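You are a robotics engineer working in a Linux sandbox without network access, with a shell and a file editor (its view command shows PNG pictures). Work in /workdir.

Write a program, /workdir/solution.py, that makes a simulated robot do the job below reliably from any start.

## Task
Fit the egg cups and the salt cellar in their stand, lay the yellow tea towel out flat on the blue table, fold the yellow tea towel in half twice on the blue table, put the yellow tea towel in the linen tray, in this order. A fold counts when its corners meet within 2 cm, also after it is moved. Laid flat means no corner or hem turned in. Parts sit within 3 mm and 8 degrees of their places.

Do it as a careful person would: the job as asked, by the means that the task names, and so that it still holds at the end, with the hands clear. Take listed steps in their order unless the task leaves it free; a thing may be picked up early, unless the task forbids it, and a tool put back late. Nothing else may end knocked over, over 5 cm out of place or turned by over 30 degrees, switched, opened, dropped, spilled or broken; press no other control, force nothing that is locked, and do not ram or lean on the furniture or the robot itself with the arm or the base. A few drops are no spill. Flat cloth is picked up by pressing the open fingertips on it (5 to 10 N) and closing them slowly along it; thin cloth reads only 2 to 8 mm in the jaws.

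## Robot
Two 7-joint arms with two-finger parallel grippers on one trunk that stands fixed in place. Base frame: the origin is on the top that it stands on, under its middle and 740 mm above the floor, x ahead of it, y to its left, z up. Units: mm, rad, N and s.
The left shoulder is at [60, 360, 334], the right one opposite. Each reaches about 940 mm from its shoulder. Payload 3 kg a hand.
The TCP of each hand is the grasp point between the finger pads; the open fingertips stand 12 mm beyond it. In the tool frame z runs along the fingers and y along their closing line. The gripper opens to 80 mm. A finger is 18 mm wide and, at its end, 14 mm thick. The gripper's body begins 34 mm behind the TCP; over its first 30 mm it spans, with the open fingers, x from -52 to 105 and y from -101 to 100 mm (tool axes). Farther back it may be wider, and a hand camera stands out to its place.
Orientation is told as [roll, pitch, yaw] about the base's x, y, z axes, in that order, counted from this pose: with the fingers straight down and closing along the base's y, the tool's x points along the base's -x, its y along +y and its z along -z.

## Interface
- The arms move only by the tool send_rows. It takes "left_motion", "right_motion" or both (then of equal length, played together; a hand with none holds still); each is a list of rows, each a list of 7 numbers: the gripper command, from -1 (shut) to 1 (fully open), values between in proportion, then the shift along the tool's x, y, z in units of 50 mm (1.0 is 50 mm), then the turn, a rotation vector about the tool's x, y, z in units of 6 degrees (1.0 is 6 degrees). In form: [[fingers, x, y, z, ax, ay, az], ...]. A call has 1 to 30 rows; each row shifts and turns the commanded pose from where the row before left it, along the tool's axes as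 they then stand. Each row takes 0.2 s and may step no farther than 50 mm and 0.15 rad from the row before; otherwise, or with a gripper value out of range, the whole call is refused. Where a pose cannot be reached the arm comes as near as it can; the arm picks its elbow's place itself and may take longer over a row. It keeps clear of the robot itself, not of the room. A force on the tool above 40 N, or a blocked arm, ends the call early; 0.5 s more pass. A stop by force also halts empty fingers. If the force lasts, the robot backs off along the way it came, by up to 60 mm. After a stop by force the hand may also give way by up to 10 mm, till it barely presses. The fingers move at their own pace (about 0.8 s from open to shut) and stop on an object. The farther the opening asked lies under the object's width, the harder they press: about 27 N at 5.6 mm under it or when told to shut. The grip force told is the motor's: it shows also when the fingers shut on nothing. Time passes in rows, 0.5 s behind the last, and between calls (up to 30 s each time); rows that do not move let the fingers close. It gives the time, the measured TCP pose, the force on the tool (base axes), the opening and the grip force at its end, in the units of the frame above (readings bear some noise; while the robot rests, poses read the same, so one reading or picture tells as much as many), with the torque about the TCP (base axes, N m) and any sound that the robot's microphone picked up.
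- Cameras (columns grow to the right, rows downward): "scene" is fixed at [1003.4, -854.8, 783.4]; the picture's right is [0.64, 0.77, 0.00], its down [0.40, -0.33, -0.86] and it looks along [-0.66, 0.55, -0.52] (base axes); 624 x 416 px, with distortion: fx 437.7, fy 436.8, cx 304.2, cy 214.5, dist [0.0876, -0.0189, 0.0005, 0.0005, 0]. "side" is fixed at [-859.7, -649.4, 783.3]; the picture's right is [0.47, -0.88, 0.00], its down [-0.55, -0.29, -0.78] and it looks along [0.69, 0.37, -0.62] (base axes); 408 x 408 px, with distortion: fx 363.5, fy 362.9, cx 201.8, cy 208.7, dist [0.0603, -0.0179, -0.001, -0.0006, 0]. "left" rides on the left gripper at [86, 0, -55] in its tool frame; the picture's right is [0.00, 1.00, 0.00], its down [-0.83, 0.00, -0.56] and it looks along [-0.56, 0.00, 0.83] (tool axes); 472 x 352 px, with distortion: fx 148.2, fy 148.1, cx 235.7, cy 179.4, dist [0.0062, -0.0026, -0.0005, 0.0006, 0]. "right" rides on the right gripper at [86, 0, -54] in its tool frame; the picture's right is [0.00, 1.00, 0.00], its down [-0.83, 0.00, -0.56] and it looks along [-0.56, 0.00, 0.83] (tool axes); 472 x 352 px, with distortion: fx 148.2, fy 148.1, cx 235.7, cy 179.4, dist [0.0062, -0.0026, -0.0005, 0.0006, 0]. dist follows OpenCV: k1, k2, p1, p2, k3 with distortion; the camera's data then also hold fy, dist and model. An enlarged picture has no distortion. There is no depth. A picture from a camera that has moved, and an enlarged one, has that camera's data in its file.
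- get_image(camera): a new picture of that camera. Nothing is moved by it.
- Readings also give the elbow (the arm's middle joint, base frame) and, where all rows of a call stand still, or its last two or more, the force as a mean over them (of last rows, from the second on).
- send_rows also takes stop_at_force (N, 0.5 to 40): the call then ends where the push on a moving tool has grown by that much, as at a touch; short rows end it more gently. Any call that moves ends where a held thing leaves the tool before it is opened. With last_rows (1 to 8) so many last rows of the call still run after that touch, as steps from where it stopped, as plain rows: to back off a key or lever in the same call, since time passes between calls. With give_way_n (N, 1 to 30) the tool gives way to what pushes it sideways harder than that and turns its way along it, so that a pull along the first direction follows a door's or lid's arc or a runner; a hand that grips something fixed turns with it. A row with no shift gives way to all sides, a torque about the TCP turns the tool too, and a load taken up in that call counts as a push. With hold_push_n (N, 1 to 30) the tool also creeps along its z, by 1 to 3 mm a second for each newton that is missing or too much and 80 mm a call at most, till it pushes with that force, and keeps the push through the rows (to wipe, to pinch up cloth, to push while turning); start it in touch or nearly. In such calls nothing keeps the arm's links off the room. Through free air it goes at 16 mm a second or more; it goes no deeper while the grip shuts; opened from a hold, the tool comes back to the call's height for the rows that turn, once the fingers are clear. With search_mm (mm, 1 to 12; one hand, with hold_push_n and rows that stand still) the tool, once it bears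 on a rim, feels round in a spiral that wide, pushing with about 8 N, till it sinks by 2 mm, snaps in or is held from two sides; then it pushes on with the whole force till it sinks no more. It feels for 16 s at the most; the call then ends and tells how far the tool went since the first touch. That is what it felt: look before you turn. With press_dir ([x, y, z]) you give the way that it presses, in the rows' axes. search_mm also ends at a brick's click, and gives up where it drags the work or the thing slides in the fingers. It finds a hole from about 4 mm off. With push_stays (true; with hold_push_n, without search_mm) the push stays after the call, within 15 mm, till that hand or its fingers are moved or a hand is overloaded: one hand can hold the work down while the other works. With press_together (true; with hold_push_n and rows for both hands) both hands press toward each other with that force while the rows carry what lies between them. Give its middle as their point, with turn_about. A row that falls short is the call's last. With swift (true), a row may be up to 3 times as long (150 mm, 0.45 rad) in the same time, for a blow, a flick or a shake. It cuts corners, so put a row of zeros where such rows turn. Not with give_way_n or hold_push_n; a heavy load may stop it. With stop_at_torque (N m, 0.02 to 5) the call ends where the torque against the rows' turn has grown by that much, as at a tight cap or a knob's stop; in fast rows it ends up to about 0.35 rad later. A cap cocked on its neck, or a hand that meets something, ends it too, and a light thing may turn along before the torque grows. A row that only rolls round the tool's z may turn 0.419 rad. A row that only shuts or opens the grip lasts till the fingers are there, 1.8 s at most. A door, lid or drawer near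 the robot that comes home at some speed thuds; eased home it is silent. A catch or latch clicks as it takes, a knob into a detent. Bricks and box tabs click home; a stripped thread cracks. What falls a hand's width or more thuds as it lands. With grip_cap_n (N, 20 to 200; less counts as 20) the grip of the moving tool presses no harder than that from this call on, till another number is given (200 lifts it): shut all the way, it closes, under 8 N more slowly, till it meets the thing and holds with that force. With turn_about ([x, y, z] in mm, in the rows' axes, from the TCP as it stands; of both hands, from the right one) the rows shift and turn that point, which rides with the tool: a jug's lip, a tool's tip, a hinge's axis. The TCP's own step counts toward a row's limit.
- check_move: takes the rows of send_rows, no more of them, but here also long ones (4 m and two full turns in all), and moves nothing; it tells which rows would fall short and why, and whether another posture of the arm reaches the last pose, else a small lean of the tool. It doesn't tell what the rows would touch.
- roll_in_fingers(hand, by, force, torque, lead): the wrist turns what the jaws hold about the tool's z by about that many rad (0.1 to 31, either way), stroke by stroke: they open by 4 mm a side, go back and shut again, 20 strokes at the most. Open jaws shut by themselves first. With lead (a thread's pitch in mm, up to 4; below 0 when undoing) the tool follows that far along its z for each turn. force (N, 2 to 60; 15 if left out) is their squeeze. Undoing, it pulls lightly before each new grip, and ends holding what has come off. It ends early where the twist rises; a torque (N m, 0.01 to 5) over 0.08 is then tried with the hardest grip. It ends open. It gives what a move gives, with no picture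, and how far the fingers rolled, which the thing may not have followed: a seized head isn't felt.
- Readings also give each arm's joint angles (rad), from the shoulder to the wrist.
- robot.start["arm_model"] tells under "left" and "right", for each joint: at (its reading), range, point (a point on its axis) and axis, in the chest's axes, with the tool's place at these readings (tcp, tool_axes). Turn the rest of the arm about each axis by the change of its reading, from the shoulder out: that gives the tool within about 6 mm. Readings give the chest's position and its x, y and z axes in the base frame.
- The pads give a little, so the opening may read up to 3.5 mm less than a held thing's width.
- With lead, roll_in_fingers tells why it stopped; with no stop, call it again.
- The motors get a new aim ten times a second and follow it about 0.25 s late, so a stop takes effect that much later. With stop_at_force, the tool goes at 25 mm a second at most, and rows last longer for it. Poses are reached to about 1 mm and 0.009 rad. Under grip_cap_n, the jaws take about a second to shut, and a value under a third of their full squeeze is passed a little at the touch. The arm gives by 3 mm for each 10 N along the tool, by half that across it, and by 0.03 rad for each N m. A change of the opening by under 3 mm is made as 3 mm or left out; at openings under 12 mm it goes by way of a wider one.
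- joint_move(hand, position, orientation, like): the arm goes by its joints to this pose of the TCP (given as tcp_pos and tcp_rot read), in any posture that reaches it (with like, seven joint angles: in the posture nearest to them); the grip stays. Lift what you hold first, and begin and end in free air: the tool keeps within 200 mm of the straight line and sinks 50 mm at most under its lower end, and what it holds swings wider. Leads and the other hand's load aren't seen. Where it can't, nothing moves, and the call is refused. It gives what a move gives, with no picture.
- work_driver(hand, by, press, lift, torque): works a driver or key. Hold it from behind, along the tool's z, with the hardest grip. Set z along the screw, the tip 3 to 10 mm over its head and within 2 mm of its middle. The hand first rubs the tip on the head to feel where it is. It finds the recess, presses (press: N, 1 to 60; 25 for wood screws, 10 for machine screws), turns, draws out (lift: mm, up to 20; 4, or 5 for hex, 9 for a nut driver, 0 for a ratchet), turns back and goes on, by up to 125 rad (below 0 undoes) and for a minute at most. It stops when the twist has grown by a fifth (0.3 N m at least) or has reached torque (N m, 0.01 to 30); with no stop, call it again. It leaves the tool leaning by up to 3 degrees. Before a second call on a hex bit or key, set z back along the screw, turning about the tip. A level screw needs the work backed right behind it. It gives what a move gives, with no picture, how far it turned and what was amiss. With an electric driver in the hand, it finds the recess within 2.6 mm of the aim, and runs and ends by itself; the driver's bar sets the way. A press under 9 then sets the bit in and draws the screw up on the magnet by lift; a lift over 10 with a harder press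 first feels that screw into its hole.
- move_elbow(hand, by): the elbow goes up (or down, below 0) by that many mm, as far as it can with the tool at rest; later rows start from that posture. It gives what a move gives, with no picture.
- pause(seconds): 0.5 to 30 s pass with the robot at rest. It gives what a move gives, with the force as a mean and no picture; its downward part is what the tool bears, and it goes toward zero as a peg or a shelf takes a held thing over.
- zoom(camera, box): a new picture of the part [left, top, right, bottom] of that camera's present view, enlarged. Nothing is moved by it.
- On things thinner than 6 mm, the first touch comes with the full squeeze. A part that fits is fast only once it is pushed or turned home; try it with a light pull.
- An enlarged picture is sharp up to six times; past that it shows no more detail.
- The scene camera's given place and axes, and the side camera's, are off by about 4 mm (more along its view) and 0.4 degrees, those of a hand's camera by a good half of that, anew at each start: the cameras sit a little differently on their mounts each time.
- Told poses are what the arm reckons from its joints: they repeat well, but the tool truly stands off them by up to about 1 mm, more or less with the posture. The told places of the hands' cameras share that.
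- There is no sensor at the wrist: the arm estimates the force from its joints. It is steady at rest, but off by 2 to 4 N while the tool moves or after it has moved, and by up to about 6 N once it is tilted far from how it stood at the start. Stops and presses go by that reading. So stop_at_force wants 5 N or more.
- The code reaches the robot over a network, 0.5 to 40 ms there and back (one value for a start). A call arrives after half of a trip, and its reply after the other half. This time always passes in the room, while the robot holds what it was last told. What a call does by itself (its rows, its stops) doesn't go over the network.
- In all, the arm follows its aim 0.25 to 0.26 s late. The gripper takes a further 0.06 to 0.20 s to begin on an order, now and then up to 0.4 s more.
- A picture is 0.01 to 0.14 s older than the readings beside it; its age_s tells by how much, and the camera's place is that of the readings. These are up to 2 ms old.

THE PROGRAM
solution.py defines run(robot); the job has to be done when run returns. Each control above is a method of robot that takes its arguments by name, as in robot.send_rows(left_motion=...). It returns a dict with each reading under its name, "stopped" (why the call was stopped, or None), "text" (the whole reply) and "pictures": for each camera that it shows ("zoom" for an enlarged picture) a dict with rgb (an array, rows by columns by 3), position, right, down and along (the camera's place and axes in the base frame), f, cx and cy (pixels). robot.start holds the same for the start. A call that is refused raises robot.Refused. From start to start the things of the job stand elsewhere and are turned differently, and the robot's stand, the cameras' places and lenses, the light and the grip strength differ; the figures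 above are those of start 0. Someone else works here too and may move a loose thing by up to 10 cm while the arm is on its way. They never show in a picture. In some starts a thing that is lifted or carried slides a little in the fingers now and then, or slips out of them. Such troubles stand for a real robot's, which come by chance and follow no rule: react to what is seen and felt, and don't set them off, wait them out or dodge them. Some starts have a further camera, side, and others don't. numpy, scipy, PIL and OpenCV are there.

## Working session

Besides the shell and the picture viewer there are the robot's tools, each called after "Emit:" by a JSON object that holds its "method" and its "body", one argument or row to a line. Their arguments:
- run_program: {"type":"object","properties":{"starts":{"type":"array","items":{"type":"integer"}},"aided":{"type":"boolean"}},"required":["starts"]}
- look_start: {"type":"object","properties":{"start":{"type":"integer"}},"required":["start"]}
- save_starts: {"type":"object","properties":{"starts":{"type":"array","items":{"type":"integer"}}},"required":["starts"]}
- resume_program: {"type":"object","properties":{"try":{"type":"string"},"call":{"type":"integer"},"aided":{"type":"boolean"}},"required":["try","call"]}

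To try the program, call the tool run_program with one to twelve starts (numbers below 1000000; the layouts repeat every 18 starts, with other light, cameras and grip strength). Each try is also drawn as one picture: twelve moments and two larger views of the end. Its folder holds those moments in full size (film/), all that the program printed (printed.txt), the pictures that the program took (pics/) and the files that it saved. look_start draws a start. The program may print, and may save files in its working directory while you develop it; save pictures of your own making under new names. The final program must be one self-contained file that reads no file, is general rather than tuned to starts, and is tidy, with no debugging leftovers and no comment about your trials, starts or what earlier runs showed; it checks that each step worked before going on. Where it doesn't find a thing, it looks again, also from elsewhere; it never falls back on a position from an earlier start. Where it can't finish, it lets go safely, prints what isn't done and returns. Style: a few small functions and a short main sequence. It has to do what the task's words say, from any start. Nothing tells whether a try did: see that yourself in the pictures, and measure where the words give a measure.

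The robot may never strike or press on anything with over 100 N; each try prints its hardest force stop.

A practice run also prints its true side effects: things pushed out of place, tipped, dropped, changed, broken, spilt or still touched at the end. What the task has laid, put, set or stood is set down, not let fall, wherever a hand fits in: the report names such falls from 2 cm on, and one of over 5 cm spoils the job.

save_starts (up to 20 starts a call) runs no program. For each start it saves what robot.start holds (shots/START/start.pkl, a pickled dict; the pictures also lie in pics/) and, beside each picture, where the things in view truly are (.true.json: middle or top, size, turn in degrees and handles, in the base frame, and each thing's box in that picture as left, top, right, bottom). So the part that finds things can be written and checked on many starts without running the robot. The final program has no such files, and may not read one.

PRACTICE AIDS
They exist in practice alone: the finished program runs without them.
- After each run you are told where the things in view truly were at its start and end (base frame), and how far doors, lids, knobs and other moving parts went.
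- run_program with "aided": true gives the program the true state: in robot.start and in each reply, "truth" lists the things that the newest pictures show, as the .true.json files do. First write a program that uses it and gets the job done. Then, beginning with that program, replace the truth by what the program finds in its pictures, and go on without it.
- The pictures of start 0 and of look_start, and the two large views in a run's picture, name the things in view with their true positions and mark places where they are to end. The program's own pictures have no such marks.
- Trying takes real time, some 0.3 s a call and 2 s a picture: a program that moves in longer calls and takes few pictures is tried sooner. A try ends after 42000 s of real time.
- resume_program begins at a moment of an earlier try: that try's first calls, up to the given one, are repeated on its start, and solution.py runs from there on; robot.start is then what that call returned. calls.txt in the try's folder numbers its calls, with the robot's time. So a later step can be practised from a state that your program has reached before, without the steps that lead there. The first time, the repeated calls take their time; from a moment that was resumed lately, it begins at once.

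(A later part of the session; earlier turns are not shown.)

```bash
cd /workdir/dev; cat parts/a_motion.py parts/b_arm.py
```

```text
import contextlib
import dataclasses
import itertools

import cv2
import numpy as np
from scipy import ndimage, optimize
from scipy.spatial.transform import Rotation

HANDS = ("left", "right")
OTHER = {"left": "right", "right": "left"}
SHOULDER = {"left": np.array([60.0, 360.0, 334.0]), "right": np.array([60.0, -360.0, 334.0])}
SIDE = {"left": 1.0, "right": -1.0}
DOWN = np.diag([-1.0, 1.0, -1.0])
UP = np.array([0.0, 0.0, 1.0])
QUARTERS = np.array([(-1, 1), (1, 1), (1, -1), (-1, -1)], float)
RANDOM = np.random.default_rng(0)


class Trouble(Exception):
    """A step did not work."""


# ---------------------------------------------------------------- geometry

def unit(v):
    v = np.asarray(v, float)
    return v / np.maximum(np.linalg.norm(v, axis=-1, keepdims=True), 1e-9)


def length(v):
    return np.linalg.norm(v, axis=-1)


def heading(angle):
    return np.stack([np.cos(angle), np.sin(angle)], -1)


def angle_of(v):
    return np.arctan2(v[..., 1], v[..., 0])


def across(v):
    """The vector turned a quarter turn to the left."""
    return np.stack([-v[..., 1], v[..., 0]], -1)


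def lifted(xy, z=0.0):
    xy = np.asarray(xy, float)
    return np.concatenate([xy, np.broadcast_to(np.asarray(z, float)[..., None], xy[..., :1].shape)], -1)


def turned(v, angle):
    return np.asarray(v, float) @ np.array([heading(angle), across(heading(angle))])


def lattice(low, high, step):
    return np.dstack(np.meshgrid(*[np.arange(a, b, step) for a, b in zip(low, high)], indexing="ij"))


def wrap(angle, near=0.0, period=2 * np.pi):
    return (angle - near + period / 2) % period + near - period / 2


def pose(xy, z, yaw, lean=(0.0, 0.0)):
    """A hand's pose: the TCP, the heading of its camera, and the way its fingers lean (rad)."""
    return np.array([xy[0], xy[1], z, yaw, lean[0], lean[1]], float)


def shifted(p, dx=0.0, dy=0.0, dz=0.0):
    return p + np.array([dx, dy, dz, 0.0, 0.0, 0.0])


def axes_of(p):
    """The tool's axes, as columns, of one pose or of several."""
    _, _, _, yaw, lean_x, lean_y = np.reshape(p, (-1, 6)).T
    turn = Rotation.from_rotvec(np.c_[lean_y, -lean_x, 0 * yaw]) * Rotation.from_rotvec(yaw[:, None] * UP)
    return (turn.as_matrix() @ DOWN).reshape(*np.shape(p)[:-1], 3, 3)


def bearing(hand, xy):
    """The direction of a point as seen from an arm's foot."""
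    return wrap(angle_of(np.asarray(xy)[..., :2] - SHOULDER[hand][:2]), -0.7)


def wrist_yaw(hand, xy, yaw):
    """The yaw, give or take whole turns, that lies within the wrist's range at that point."""
    return wrap(yaw, bearing(hand, xy) - 0.785 * SIDE[hand])


# ---------------------------------------------------------------- the robot

class Rig:
    """The robot, with the poses and openings that its hands were last told."""

    def __init__(self, robot):
        self.robot = robot
        self.state = robot.start
        self.aim = {h: self.measured(h, bearing(h, self.state[h + "_tcp_pos"]) - 0.785 * SIDE[h]) for h in HANDS}
        self.opening = {h: min(self.width(h), 80.0) if self.width(h) > 15 else 0.0 for h in HANDS}
        self.camera_error = {h: np.zeros(2) for h in HANDS}
        self.last_posture = {}

    def call(self, name, **arguments):
        try:
            reply = getattr(self.robot, name)(**arguments)
        except self.robot.Refused as refusal:
            raise Trouble(f"{name} was refused: {refusal}") from refusal
        if "left_tcp_pos" in reply:
            self.state = reply
        return reply

    def measured(self, hand, near=None):
        axes = Rotation.from_euler("xyz", self.state[hand + "_tcp_rot"]).as_matrix() @ DOWN
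        lean = unit(axes[:2, 2]) * np.arctan2(length(axes[:2, 2]), -axes[2, 2])
        twist = axes_of(pose((0, 0), 0, 0, lean)).T @ axes
        yaw = wrap(np.arctan2(twist[0, 1], twist[0, 0]), self.aim[hand][3] if near is None else near)
        return np.array([*self.state[hand + "_tcp_pos"], yaw, *lean])

    def width(self, hand):
        return self.state[hand + "_width"]

    def force(self, hand):
        return np.array(self.state[hand + "_wrist_force"])

    def holds(self, hand, force=1.0):
        return self.opening[hand] == 0 and self.width(hand) > 1.2 and self.state[hand + "_grip_force"] > force

    def track(self, paths, step, turn=0.14):
        """The poses, one for each row, by which the hands go through their paths in step with each other."""
        track = {h: [self.aim[h]] for h in paths}
        for goals in zip(*paths.values()):
            legs = {h: g - track[h][-1] for h, g in zip(paths, goals)}
            count = max(max(length(d[:3]) / step, length(d[3:]) / turn) for d in legs.values())
            shares = np.linspace(0, 1, max(1, int(np.ceil(count - 1e-6))) + 1)[1:, None]
            for h, d in legs.items():
                track[h] += list(track[h][-1] + shares * d)
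        return {h: np.array(poses[1:]) for h, poses in track.items()}

    def rows(self, track):
        rows = {}
        for h, poses in track.items():
            poses = np.vstack([self.aim[h], poses])
            axes = axes_of(poses)
            back = axes[:-1].transpose(0, 2, 1)
            shifts = (back @ np.diff(poses[:, :3], axis=0)[..., None])[..., 0] / 50
            turns = Rotation.from_matrix(back @ axes[1:]).as_rotvec() / np.radians(6)
            rows[h + "_motion"] = np.c_[np.full(len(shifts), self.opening[h] / 40 - 1), shifts, turns].tolist()
        return rows

    def misses(self, track):
        """How far the hands are from each row of a track."""
        return np.max([length(poses[:, :3] - self.state[h + "_tcp_pos"]) for h, poses in track.items()], axis=0)

    def move(self, paths, step=48.0, **options):
        """Takes each hand through its list of poses. Tells why it stopped early, else None."""
        track = self.track(paths, step)
        for first in range(0, len(self.misses(track)), 30):
            part = {h: poses[first:first + 30] for h, poses in track.items()}
            reply = self.call("send_rows", **self.rows(part), **options)
            allowed = 2.5 if any("short" in key or "reach" in key for key in reply) else 9.0
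            why = reply["stopped"] or ("a row fell short" if self.misses(part)[-1] > allowed else None)
            for h, poses in part.items():
                self.aim[h] = self.measured(h, (self.aim[h][3] + poses[-1, 3]) / 2) if why else poses[-1]
            if why:
                return why
        return None

    def go(self, paths, step=48.0):
        """Like move, but sees to it that the hands arrive."""
        track = self.track(paths, step)
        for _ in range(5):
            why = self.move(track, step)
            rising = all(poses[-1, 2] > self.aim[h][2] + 5 for h, poses in track.items())
            if why and "short" not in why and "left the tool" not in why and not ("force" in why and rising):
                raise Trouble(why)
            misses = self.misses(track)
            if misses[-1] < 4:
                return
            self.aim.update({h: self.measured(h) for h in track})
            track = {h: poses[min(misses.argmin() + 1, len(poses) - 1):] for h, poses in track.items()}
        raise Trouble("a hand cannot get to its place")

    def shift(self, hands, dx=0.0, dy=0.0, dz=0.0, step=48.0):
        self.go({h: [shifted(self.aim[h], dx, dy, dz)] for h in hands}, step)

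    def rise(self, hands, dz, step=14.0):
        """Lifts hands off what they pressed on; that may take more than one try."""
        goals = {h: [shifted(self.aim[h], dz=dz)] for h in hands}
        if self.move(goals, step) and self.move(goals, step):
            self.go(goals, step)

    def press(self, hands, depth=2.3):
        """Lowers hands in small steps, till the arms give by that much; each millimetre is about 2 N."""
        def given(h):
            return self.measured(h)[2] - self.aim[h][2]

        wanted = {h: depth * (1 - length(self.aim[h][4:]) / 2) + np.clip(given(h), -1.0, 0.8) for h in hands}
        most = {h: self.force(h)[2] + 2.4 * depth for h in hands}
        for _ in range(12):
            steps = {h: np.clip(wanted[h] - given(h), 0, 1.5 - length(self.aim[h][4:])) * (self.force(h)[2] < most[h]) for h in hands}
            if max(steps.values()) < 0.4 or self.move({h: [shifted(self.aim[h], dz=-d)] for h, d in steps.items()}, 0.4):
                return

    def raise_elbows(self, hands=HANDS):
        """Brings back up the elbows that have swung out to a side."""
        for h in hands:
            elbow = (self.state[h + "_elbow"] - SHOULDER[h])[:2]
            if abs(across(heading(bearing(h, self.aim[h]))) @ elbow) > 35:
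                self.call("move_elbow", hand=h, by=200)

    def jaws(self, openings, drift=None):
        """Takes the fingers through lists of openings; the hands drift by so much for each millimetre of these."""
        rows = {h: [] for h in openings}
        for h, widths in openings.items():
            for width in widths:
                shift = drift[h] * (width - self.opening[h]) if drift else np.zeros(3)
                rows[h].append([float(width) / 40 - 1, *(shift @ axes_of(self.aim[h]) / 50).tolist(), 0, 0, 0])
                self.opening[h], self.aim[h] = float(width), shifted(self.aim[h], *shift)
        why = self.call("send_rows", **{h + "_motion": r for h, r in rows.items()})["stopped"]
        if why:
            self.aim.update({h: self.measured(h) for h in rows})
            self.opening.update({h: min(self.width(h), 80.0) for h in rows if self.state[h + "_grip_force"] < 2})
        return why

    def can(self, paths):
        try:
            return "short" not in self.call("check_move", **self.rows(self.track(paths, 400.0, 1.2)))["text"]
        except Trouble:
            return False

    def grip(self, hands, opening):
        return self.jaws({h: [opening] for h in hands})


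# ---------------------------------------------------------------- the arms' postures

JOINT_LOW = np.array([-2.862, -1.728, -2.862, 0.105, -2.862, -0.576, -3.648])
JOINT_HIGH = np.array([2.862, 1.728, 2.862, 3.037, 2.862, 3.124, 2.077])
UPPER_ARM, FOREARM, KINK, WRIST, HAND = 316.0, 384.0, 82.5, 88.0, 207.0

# Balls that cover the gripper's body, its cameras and its open fingers: tool x, y, z and radius.
HAND_BALLS = np.array([(0, y, -62, 33) for y in (-70, -35, 0, 35, 70)]
                      + [(-34, 0, -52, 24), (88, 0, -56, 26), (50, 0, -80, 20), (0, 0, -115, 46)]
                      + [(0, y, -120, 28) for y in (-62, 62)]
                      + [(0, y, z, 12) for y in (-38, 38) for z in (-22, 0)], float)
# Balls that cover the mast, its bracket and the arms' feet: base x, y, z and radius.
MAST_BALLS = np.array([(10 - 0.21 * z, 0, z, 24) for z in range(130, 1100, 40)]
                      + [(x, 0, 92, 35) for x in (-88, -45, 0, 42)] + [(0, 0, 22, 48)], float)
FOOT_BALLS = np.array([(0, 0, z, 62) for z in (90, 140, 190, 240)]
                      + [(0, 0, 25, 74), (-60, 0, 70, 72), (-90, 50, 0, 55), (-90, -50, 0, 55)], float)


def dot(a, b):
    return (a * b).sum(-1, keepdims=True)


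def postures(hand, poses, last_joint):
    """The joint angles that reach the poses with those angles of the last joint: four ways each, NaN for none."""
    mirror = np.array([1.0, -SIDE[hand], 1.0])
    axes = axes_of(poses)
    q7 = np.asarray(last_joint, float)[:, None, None, None]
    along = (axes[..., 2] * mirror)[..., None, None, None, :]
    out = (-axes[..., 0] * mirror)[..., None, None, None, :] * np.cos(q7) \
        - SIDE[hand] * (axes[..., 1] * mirror)[..., None, None, None, :] * np.sin(q7)
    span = ((poses[..., :3] - SHOULDER[hand]) * mirror)[..., None, None, None, :] - HAND * along - WRIST * out
    upper, lower = np.hypot(UPPER_ARM, KINK), np.hypot(FOREARM, KINK)
    with np.errstate(invalid="ignore"):
        q4 = np.arctan(KINK / UPPER_ARM) + np.arctan(KINK / FOREARM) \
            + np.arccos((dot(span, span) - upper ** 2 - lower ** 2) / (2 * upper * lower))
        ahead = FOREARM + UPPER_ARM * np.cos(q4) + KINK * np.sin(q4)
        q6 = np.arctan2(dot(span, out), dot(span, along)) + np.array([1.0, -1.0])[:, None, None] \
            * np.arccos(ahead / np.hypot(dot(span, out), dot(span, along)))
    fore = along * np.cos(q6) + out * np.sin(q6)
    under = (span - ahead * fore) / (KINK * np.cos(q4) - KINK - UPPER_ARM * np.sin(q4))
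    arm = fore * np.cos(q4) - under * np.sin(q4)
    hinge = np.cross(fore, under)
    knuckle = np.cross(out, along)
    q5 = np.arctan2(dot(np.cross(hinge, knuckle), fore), dot(hinge, knuckle))
    flip = np.array([1.0, -1.0])[:, None]
    q2 = flip * np.arccos(np.clip(arm[..., 2:], -1, 1))
    q1 = np.arctan2(flip * arm[..., 1:2], flip * arm[..., :1])
    pivot = np.concatenate([-np.sin(q1), np.cos(q1), 0 * q1], -1)
    q3 = np.arctan2(dot(np.cross(pivot, hinge), arm), dot(pivot, hinge))
    joints = np.concatenate(np.broadcast_arrays(q1, q2, q3, q4, q5, wrap(q6, 1.3), q7), -1)
    return joints.reshape(*np.shape(poses)[:-1], -1, 7)


def links(hand, joints):
    """An arm in its postures: the TCP, the tool's axes, and balls that cover it from the shoulder to the wrist."""
    q = np.moveaxis(np.asarray(joints, float), -1, 0)[..., None]
    c, s, mirror = np.cos(q), np.sin(q), np.array([1.0, -SIDE[hand], 1.0])
    radial = np.concatenate([c[0], s[0], 0 * c[0]], -1)
    pivot = np.cross(UP, radial)
    arm = UP * c[1] + radial * s[1]
    hinge = pivot * c[2] + np.cross(arm, pivot) * s[2]
    front = np.cross(hinge, arm)
    fore, under = arm * c[3] + front * s[3], front * c[3] - arm * s[3]
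    knuckle = hinge * c[4] + np.cross(fore, hinge) * s[4]
    below = np.cross(knuckle, fore)
    along, out = fore * c[5] + below * s[5], fore * s[5] - below * c[5]
    axes = np.stack([knuckle * s[6] - out * c[6], -SIDE[hand] * (knuckle * c[6] + out * s[6]), along], -1)
    elbow = UPPER_ARM * arm + KINK * front
    wrist = elbow - KINK * under + FOREARM * fore
    flange = wrist + WRIST * out
    centres, radii = zip(
        (70 * pivot, 60), (-70 * pivot, 60), (90 * arm, 58), (160 * arm, 58), (235 * arm + 15 * front, 60),
        (elbow + 52 * hinge, 58), (elbow - 52 * hinge, 58), (wrist - 300 * fore + 15 * under, 60),
        (wrist - 230 * fore, 56), (wrist - 160 * fore + 60 * knuckle, 40), (wrist - 95 * fore + 85 * knuckle, 36),
        (wrist + 75 * knuckle, 54), (wrist, 52), (flange - 35 * along, 48), (flange + 30 * along, 48))
    return ((flange + HAND * along) * mirror + SHOULDER[hand], axes * mirror[:, None],
            lifted(np.stack(centres, -2) * mirror + SHOULDER[hand], radii))


def hand_balls(tcp, axes):
    return lifted(tcp[..., None, :] + HAND_BALLS[:, :3] @ np.swapaxes(axes, -1, -2), HAND_BALLS[:, 3])


def arm_balls(hand, joints):
    tcp, axes, balls = links(hand, joints)
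    return np.concatenate([balls, hand_balls(tcp, axes)], -2)


def gap(balls, others):
    """The least distance between two sets of balls."""
    a, b = balls[..., :3], others[..., :3]
    squared = dot(a, a) + np.swapaxes(dot(b, b), -1, -2) - 2 * a @ np.swapaxes(b, -1, -2)
    return (np.sqrt(np.maximum(squared, 0)) - balls[..., 3:] - np.swapaxes(others[..., 3:], -1, -2)).min((-1, -2))


def foot_balls(hand):
    return FOOT_BALLS + [*SHOULDER[hand][:2], 0.0, 0.0]
```

```bash
cd /workdir/dev; cat parts/e3_fit.py
```

```text
# ---------------------------------------------------------------- fitting the parts in their stand

PITCHES = np.array([0.0, 0.2, -0.2, 0.4, -0.4, 0.6, -0.6, 0.8, -0.8, -1.0])
FITTING_PITCHES = 4
NEAREST_HOLE = 160.0
STAND_LIMIT = np.array([320.0, -298.0])
SURVEYS = 16
LYING_GRIP = 43.0
# For taking a part that lies: whether the hand's camera looks toward its top (1) or its foot (-1), and the hand's pitch.
LYING_TAKES = list(itertools.product((1, -1), (0.4, 0.25, 0.0, -0.4, -0.8)))


class Reach:
    """A way for a hand to come down on a point: its pose there, its posture above, and what that costs."""

    def __init__(self, hand, low, joints, cost, anew):
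        self.hand, self.low, self.joints, self.cost, self.anew = hand, low, joints, cost, anew

    def approach(self, rig, table):
        """Brings the hand above the point, with another heading if the first will not do. Tells whether it could."""
        rest(rig, table, OTHER[self.hand])
        for _ in range(3):
            if travel(rig, table, self.hand, self.joints):
                self.low[3] = wrap(self.low[3], rig.aim[self.hand][3])
                if rig.can({self.hand: [self.low]}):
                    return True
            self.shun(table)
            other = self.anew()
            if other.cost > self.cost + 45:
                break
            self.low, self.joints = other.low, other.joints
        return False

    def shun(self, table):
        table.shunned[self.hand] = table.shunned[self.hand][-7:] + [self.joints]


def backed(low):
    """A pose above another, from which the fingers point at it."""
    return shifted(low, dz=80.0) - np.concatenate([85 * axes_of(low)[..., :2, 2], 0 * low[..., 2:]], -1)


def straight(low):
    return [shifted(low, dz=80.0), low, backed(low)]


def slanting(low):
    return [backed(low), low]


def sideways(low):
    return [low + np.pad(80 * across(heading(low[:, 3])), ((0, 0), (0, 4))), low]


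def fan(xy, z, pitches):
    return np.array([[pitched(xy, z, yaw, pitch) for yaw in YAWS] for pitch in pitches])


def reaches(rig, table, hand, rows, things, path=straight, margin=24.0):
    """For each row of poses, the best way for a hand to come to one of them by that kind of path."""
    low = rows.reshape(-1, 6)
    space = Space(table, hand, rest_posture(table, OTHER[hand]), things)
    joints, costs = space.best_postures(np.stack(path(low), 1), margin)
    costs += np.nan_to_num(abs(joints[:, 6] - joints_of(rig, hand)[6]) + joints[:, 0] ** 4 / 2) + 15 * length(low[:, 4:])
    best = costs.reshape(len(rows), -1).argmin(1) + np.arange(len(rows)) * rows.shape[1]
    return [Reach(hand, low[k].copy(), joints[k], costs[k], lambda row=row: reaches(rig, table, hand, row[None], things, path, margin)[0])
            for k, row in zip(best, rows)]


def come_to(rig, table, rows, things, path=straight):
    """Brings whichever hand is fittest to the beginning of a reach, and tells that; or None."""
    options = sorted((r for hand in HANDS for r in reaches(rig, table, hand, rows, things, path)), key=lambda r: r.cost)
    return next((r for r in options if r.cost < 160 and r.approach(rig, table)), None)


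def free_spot(table, setting, part):
    """A bare place on the table that both hands reach with ease."""
    grid = lattice((100, -200), (320, 200), 10.0).reshape(-1, 2)
    others = [p.xy for p in setting.others(part)] + [*holes_of(setting.stand, CUP)]
    room = np.minimum(length(grid[:, None] - table.of(others)).min(1), 30 - inside(grid, *table.tray, TRAY_HALF))
    return table.at(grid[np.argmin(length(grid - [200, -50]) + 5 * np.maximum(0, 130 - room))])


def standing_moves(rig, table, setting, part, hole):
    """Ways to take a part and bring it to a hole or, if that is too awkward, to a free spot; each with its cost."""
    kind, things, spot = part.kind, setting.things(part), free_spot(table, setting, part)
    for hand in HANDS:
        idle = 8 * (length(joints_of(rig, hand) - rest_posture(table, hand)) < 0.2)
        takes = reaches(rig, table, hand, fan(part.xy, part.floor + kind.grip, PITCHES), things, slanting)
        if hole is not None:
            puts = reaches(rig, table, hand, fan(hole, HOLE_FLOOR + kind.grip, PITCHES[:FITTING_PITCHES]), things)
            yield from ((take.cost + put.cost + idle, take, put, True) for take, put in zip(takes, puts))
        if length(spot - part.xy) > 40:
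            puts = reaches(rig, table, hand, fan(spot, kind.grip, PITCHES), things)
            yield from ((take.cost + put.cost + idle + 40, take, put, False) for take, put in zip(takes, puts))


def slab(centre, angle, half, top):
    """Balls that cover the top of a low, rectangular thing."""
    return lifted(lifted(centre + turned(lattice(12 - half, half, 27.0).reshape(-1, 2), angle), top - 18), 19.0)


def fallen_moves(rig, table, setting, part):
    """Ways to take a part that lies and to stand it on a free spot or, if that is too awkward, to lay it there."""
    (*xy, z), (turn, rise), spot = part.along(LYING_GRIP), part.lie[3:], free_spot(table, setting, part)
    things = setting.things(part) + [slab(*setting.stand, STAND.half, STAND_TOP),
                                     slab(table.at(table.tray[0]), table.tray[1] + table.angle, TRAY_HALF, 30.0)]
    rows = np.array([[pitched(xy, max(z, 17.0), turn + np.pi * (side < 0), pitch)] for side, pitch in LYING_TAKES])
    for hand in HANDS:
        takes = reaches(rig, table, hand, rows, things, slanting, 10.0)
        for final_rise, height, detour in ((1.47, LYING_GRIP, 0), (part.kind.lying_rise, 22.0, 60)):
            pitches = [pitch + side * (final_rise - rise) for side, pitch in LYING_TAKES]
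            puts = reaches(rig, table, hand, fan(spot, height, pitches), things, straight, 10.0)
            yield from ((take.cost + put.cost + detour, take, put, False) for take, put in zip(takes, puts))


def look_closely(rig, hand, part, reach):
    """Where a part stands, if it is still within that reach of where it was seen."""
    view = look(rig, hand, square(part.xy, reach + 45, 30))
    found = part.kind.find([view], lattice(part.xy - reach, part.xy + reach, 0.6), part.floor)
    if not found:
        raise Trouble(f"{part.kind.name} is no longer where it was")
    return found[0]


def take_part(rig, part, reach):
    hand, low, high = reach.hand, reach.low, rig.aim[reach.hand]
    if part.lie is None:
        low[:2] = part.xy = look_closely(rig, hand, part, 28.0)
    rig.opening[hand] = part.kind.opening
    rig.go({hand: [shifted(low, *(-45 * axes_of(low)[:, 2]))]}, step=16.0)
    if rig.move({hand: [low]}, stop_at_force=10.0):
        raise Trouble(f"the fingers met something on their way to {part.kind.name}")
    rig.grip([hand], 0.0)
    withdraw(rig, hand, [shifted(low, dz=14), high])
    check_part(rig, hand)


def check_part(rig, hand):
    if rig.width(hand) < 15 or not rig.holds(hand):
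        raise Trouble("the part is not in the fingers")


def release_part(rig, hand, kind):
    """Opens the fingers and takes them up along their own line."""
    low = rig.aim[hand] = rig.measured(hand)
    rig.grip([hand], min(rig.width(hand) + 12, kind.opening))
    withdraw(rig, hand, [shifted(low, dz=24), backed(low)])


def set_down(rig, hand, kind, low):
    """Lowers a part till it stands on whatever is under it."""
    rig.move({hand: [shifted(low, dz=14)]}, step=24.0, stop_at_force=12.0)
    rig.move({hand: [shifted(low, dz=-6)]}, step=3.0, stop_at_force=6.0)
    release_part(rig, hand, kind)


def refit_stand(rig, hand, setting):
    view = look(rig, hand, square(setting.stand[0], 90, STAND_TOP))
    centre, angle, plain = STAND.fit([view], *setting.stand)
    if plain < 0.25 or length(centre - setting.stand[0]) > 18:
        raise Trouble("the stand is no longer where it was")
    setting.stand = centre, angle
    return view


def seat_part(rig, setting, kind, reach):
    """Brings the foot of the part over its hole, by seeing the two together, and lowers it in."""
    hand, low, hang = reach.hand, reach.low, kind.grip
    view = refit_stand(rig, hand, setting)
    hole = round_edge(view, nearest(holes_of(setting.stand, kind), low[:2]), 6.0, STAND_TOP, kind.hole, 2.2, [-1.0, 0.0, 0.0])
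    tcp = rig.measured(hand)
    offset = round_edge(look(rig, hand, square(tcp[:2], 30, tcp[2] - hang)), tcp[:2], 8.0, tcp[2] - hang, kind.foot, 1.3) - tcp[:2]
    heights = []
    for attempt in range(5):
        nudge = attempt if attempt < 4 else np.argmin(heights)
        rig.go({hand: [np.r_[hole - offset, STAND_TOP + hang + 10, low[3:]]]}, step=20.0)
        check_part(rig, hand)
        hole = round_edge(look(rig, hand, square(hole, 30, STAND_TOP)), hole, 3.0, STAND_TOP, kind.hole, 1.2, [-1.0, 0.0, 0.0])
        aim = np.r_[hole - offset + 1.2 * (nudge > 0) * heading(low[3] + 2.1 * nudge), STAND_TOP + hang + 3, low[3:]]
        rig.go({hand: [aim]}, step=4.0)
        rig.aim[hand] = rig.measured(hand)
        rig.move({hand: [aim, shifted(aim, dz=HOLE_FLOOR - STAND_TOP - 3.5)]}, step=2.0, stop_at_force=6.0)
        heights.append(rig.measured(hand)[2] - hang)
        sunk = heights[-1] < HOLE_FLOOR + 3
        if sunk:
            break
    release_part(rig, hand, kind)
    refit_stand(rig, hand, setting)
    part = Part(kind, nearest(holes_of(setting.stand, kind), hole), HOLE_FLOOR)
    seen = part.xy if sunk else look_closely(rig, hand, part, 14.0)
    if length(seen - part.xy) < kind.doubt:
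        setting.seated.append(part)
    else:
        setting.loose.insert(0, Part(kind, seen, STAND_TOP - 3))


def move_part(rig, table, setting, part, moves):
    """Carries out the best of such moves that has a free way. Tells whether there was one."""
    for cost, take, put, direct in sorted(moves, key=lambda move: move[0])[:14]:
        space = Space(table, take.hand, rest_posture(table, OTHER[take.hand]))
        if cost < 200 and space.way(take.joints, put.joints) and take.approach(rig, table):
            break
    else:
        return False
    hand, kind = take.hand, part.kind
    try:
        take_part(rig, part, take)
        if not put.approach(rig, table):
            raise Trouble(f"the arm cannot bring {kind.name} to its place")
        check_part(rig, hand)
        if direct:
            setting.loose.remove(part)
            seat_part(rig, setting, kind, put)
            return True
    except Trouble:
        if rig.holds(hand) and take.approach(rig, table):
            set_down(rig, hand, kind, take.low)
        take.shun(table)
        put.shun(table)
        raise
    set_down(rig, hand, kind, put.low)
    part.xy, part.floor = put.low[:2], 0.0
    return True


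def pick_up_fallen(rig, table, setting, part):
    """Sees from two places whether a part lies, and how; if so, takes it to a free spot. Tells whether it did."""
    reach = come_to(rig, table, backed(fan(part.xy, 70.0, (0.0, -0.3, -0.6))), setting.things(), sideways)
    if reach:
        rig.grip([reach.hand], 80.0)
        views = [look(rig, reach.hand, square(part.xy, 70, 20))]
        rig.go({reach.hand: [reach.low]})
        views.append(look(rig, reach.hand, square(part.xy, 70, 20)))
        guesses = [p.lie for p in [part] + setting.lying(part.kind, views, lattice(part.xy - 39, part.xy + 40, 3.0)) if p.lie is not None]
        lie, plain = max((part.kind.fit_lying(views, guess) for guess in guesses[:2]), key=lambda fit: fit[1], default=(None, 0.0))
        if plain < 0.35 or abs(lie[4]) > 0.8:
            reach.shun(table)
            return False
        part.xy, part.lie = lie[:2], lie
    return part.lie is not None and move_part(rig, table, setting, part, fallen_moves(rig, table, setting, part))


def ease_stand(rig, table, setting):
    """Draws the stand a little aside, if its holes are too near an arm's foot or if it is in the towel's way."""
    (centre, angle), shifts = setting.stand, lattice((-110, -110), (111, 111), 2.0).reshape(-1, 2)
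    nearness = NEAREST_HOLE - length(holes_of(setting.stand, CUP) + shifts[:, None] - SHOULDER["right"][:2]).min(1)
    faults = np.c_[length(shifts), nearness, length(table.eased + shifts) - 42, table.of(centre + shifts) - STAND_LIMIT]
    shift = shifts[np.argmin(np.maximum(0, faults) @ [1, 3, 5, 10, 10])]
    if length(shift) < 8 or setting.seated:
        return
    for part in setting.loose:
        if inside(part.xy, centre + shift, angle, STAND.half) > -(35 if part.kind is CUP else 75):
            move_part(rig, table, setting, part, standing_moves(rig, table, setting, part, None))
    point = centre + 42 * heading(wrap(angle, angle_of(shift), np.pi / 2))
    reach = come_to(rig, table, fan(point, STAND_TOP + 13, [0.0]), setting.things())
    if reach:
        hand = reach.hand
        refit_stand(rig, hand, setting)
        rig.opening[hand] = 0.0
        rig.go({hand: [shifted(reach.low, dz=3)]}, step=16.0)
        rig.press([hand], 3.0)
        rig.move({hand: [shifted(rig.aim[hand], *shift)]}, step=4.0)
        drawn = (rig.measured(hand) - reach.low)[:2]
        rig.rise([hand], 110, step=24.0)
        rig.grip([hand], CUP.opening)
        setting.stand, table.eased = (centre + drawn, angle), table.eased + drawn
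        refit_stand(rig, hand, setting)


def fit_parts(rig, table, setting):
    """Fits the parts that stand about: the cups first, and beginning with those nearest to the stand."""
    ease_stand(rig, table, setting)
    for _ in range(10):
        parts = sorted(setting.loose, key=lambda p: (-p.floor, p.kind is SALT, length(p.xy - setting.stand[0])))
        if not any(move_part(rig, table, setting, p, standing_moves(rig, table, setting, p, setting.hole_for(p))) for p in parts):
            return


def fill_stand(rig, table):
    """Works on the parts, and looks at them anew, till all of them sit in their stand."""
    seated = []
    for attempt in range(SURVEYS):
        try:
            setting = survey_parts(rig, table, attempt, any(p.kind is SALT for p in seated))
            seated = setting.seated
            if len(seated) == 5:
                table.stand, table.obstacles = setting.stand, np.vstack([table.obstacles, *setting.things()])
                table.shunned = {h: [] for h in HANDS}
                return
            doubtful = [part for part in setting.loose if part.kind is SALT and attempt]
            if not any(pick_up_fallen(rig, table, setting, part) for part in setting.fallen + doubtful):
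                fit_parts(rig, table, setting)
        except (Trouble, ValueError, IndexError) as trouble:
            print("Looking again, because", trouble)
            for hand in HANDS:
                if rig.aim[hand][2] < 120:
                    with contextlib.suppress(Trouble):
                        release_part(rig, hand, CUP)
    raise Trouble("not all the parts sit in their stand")
```

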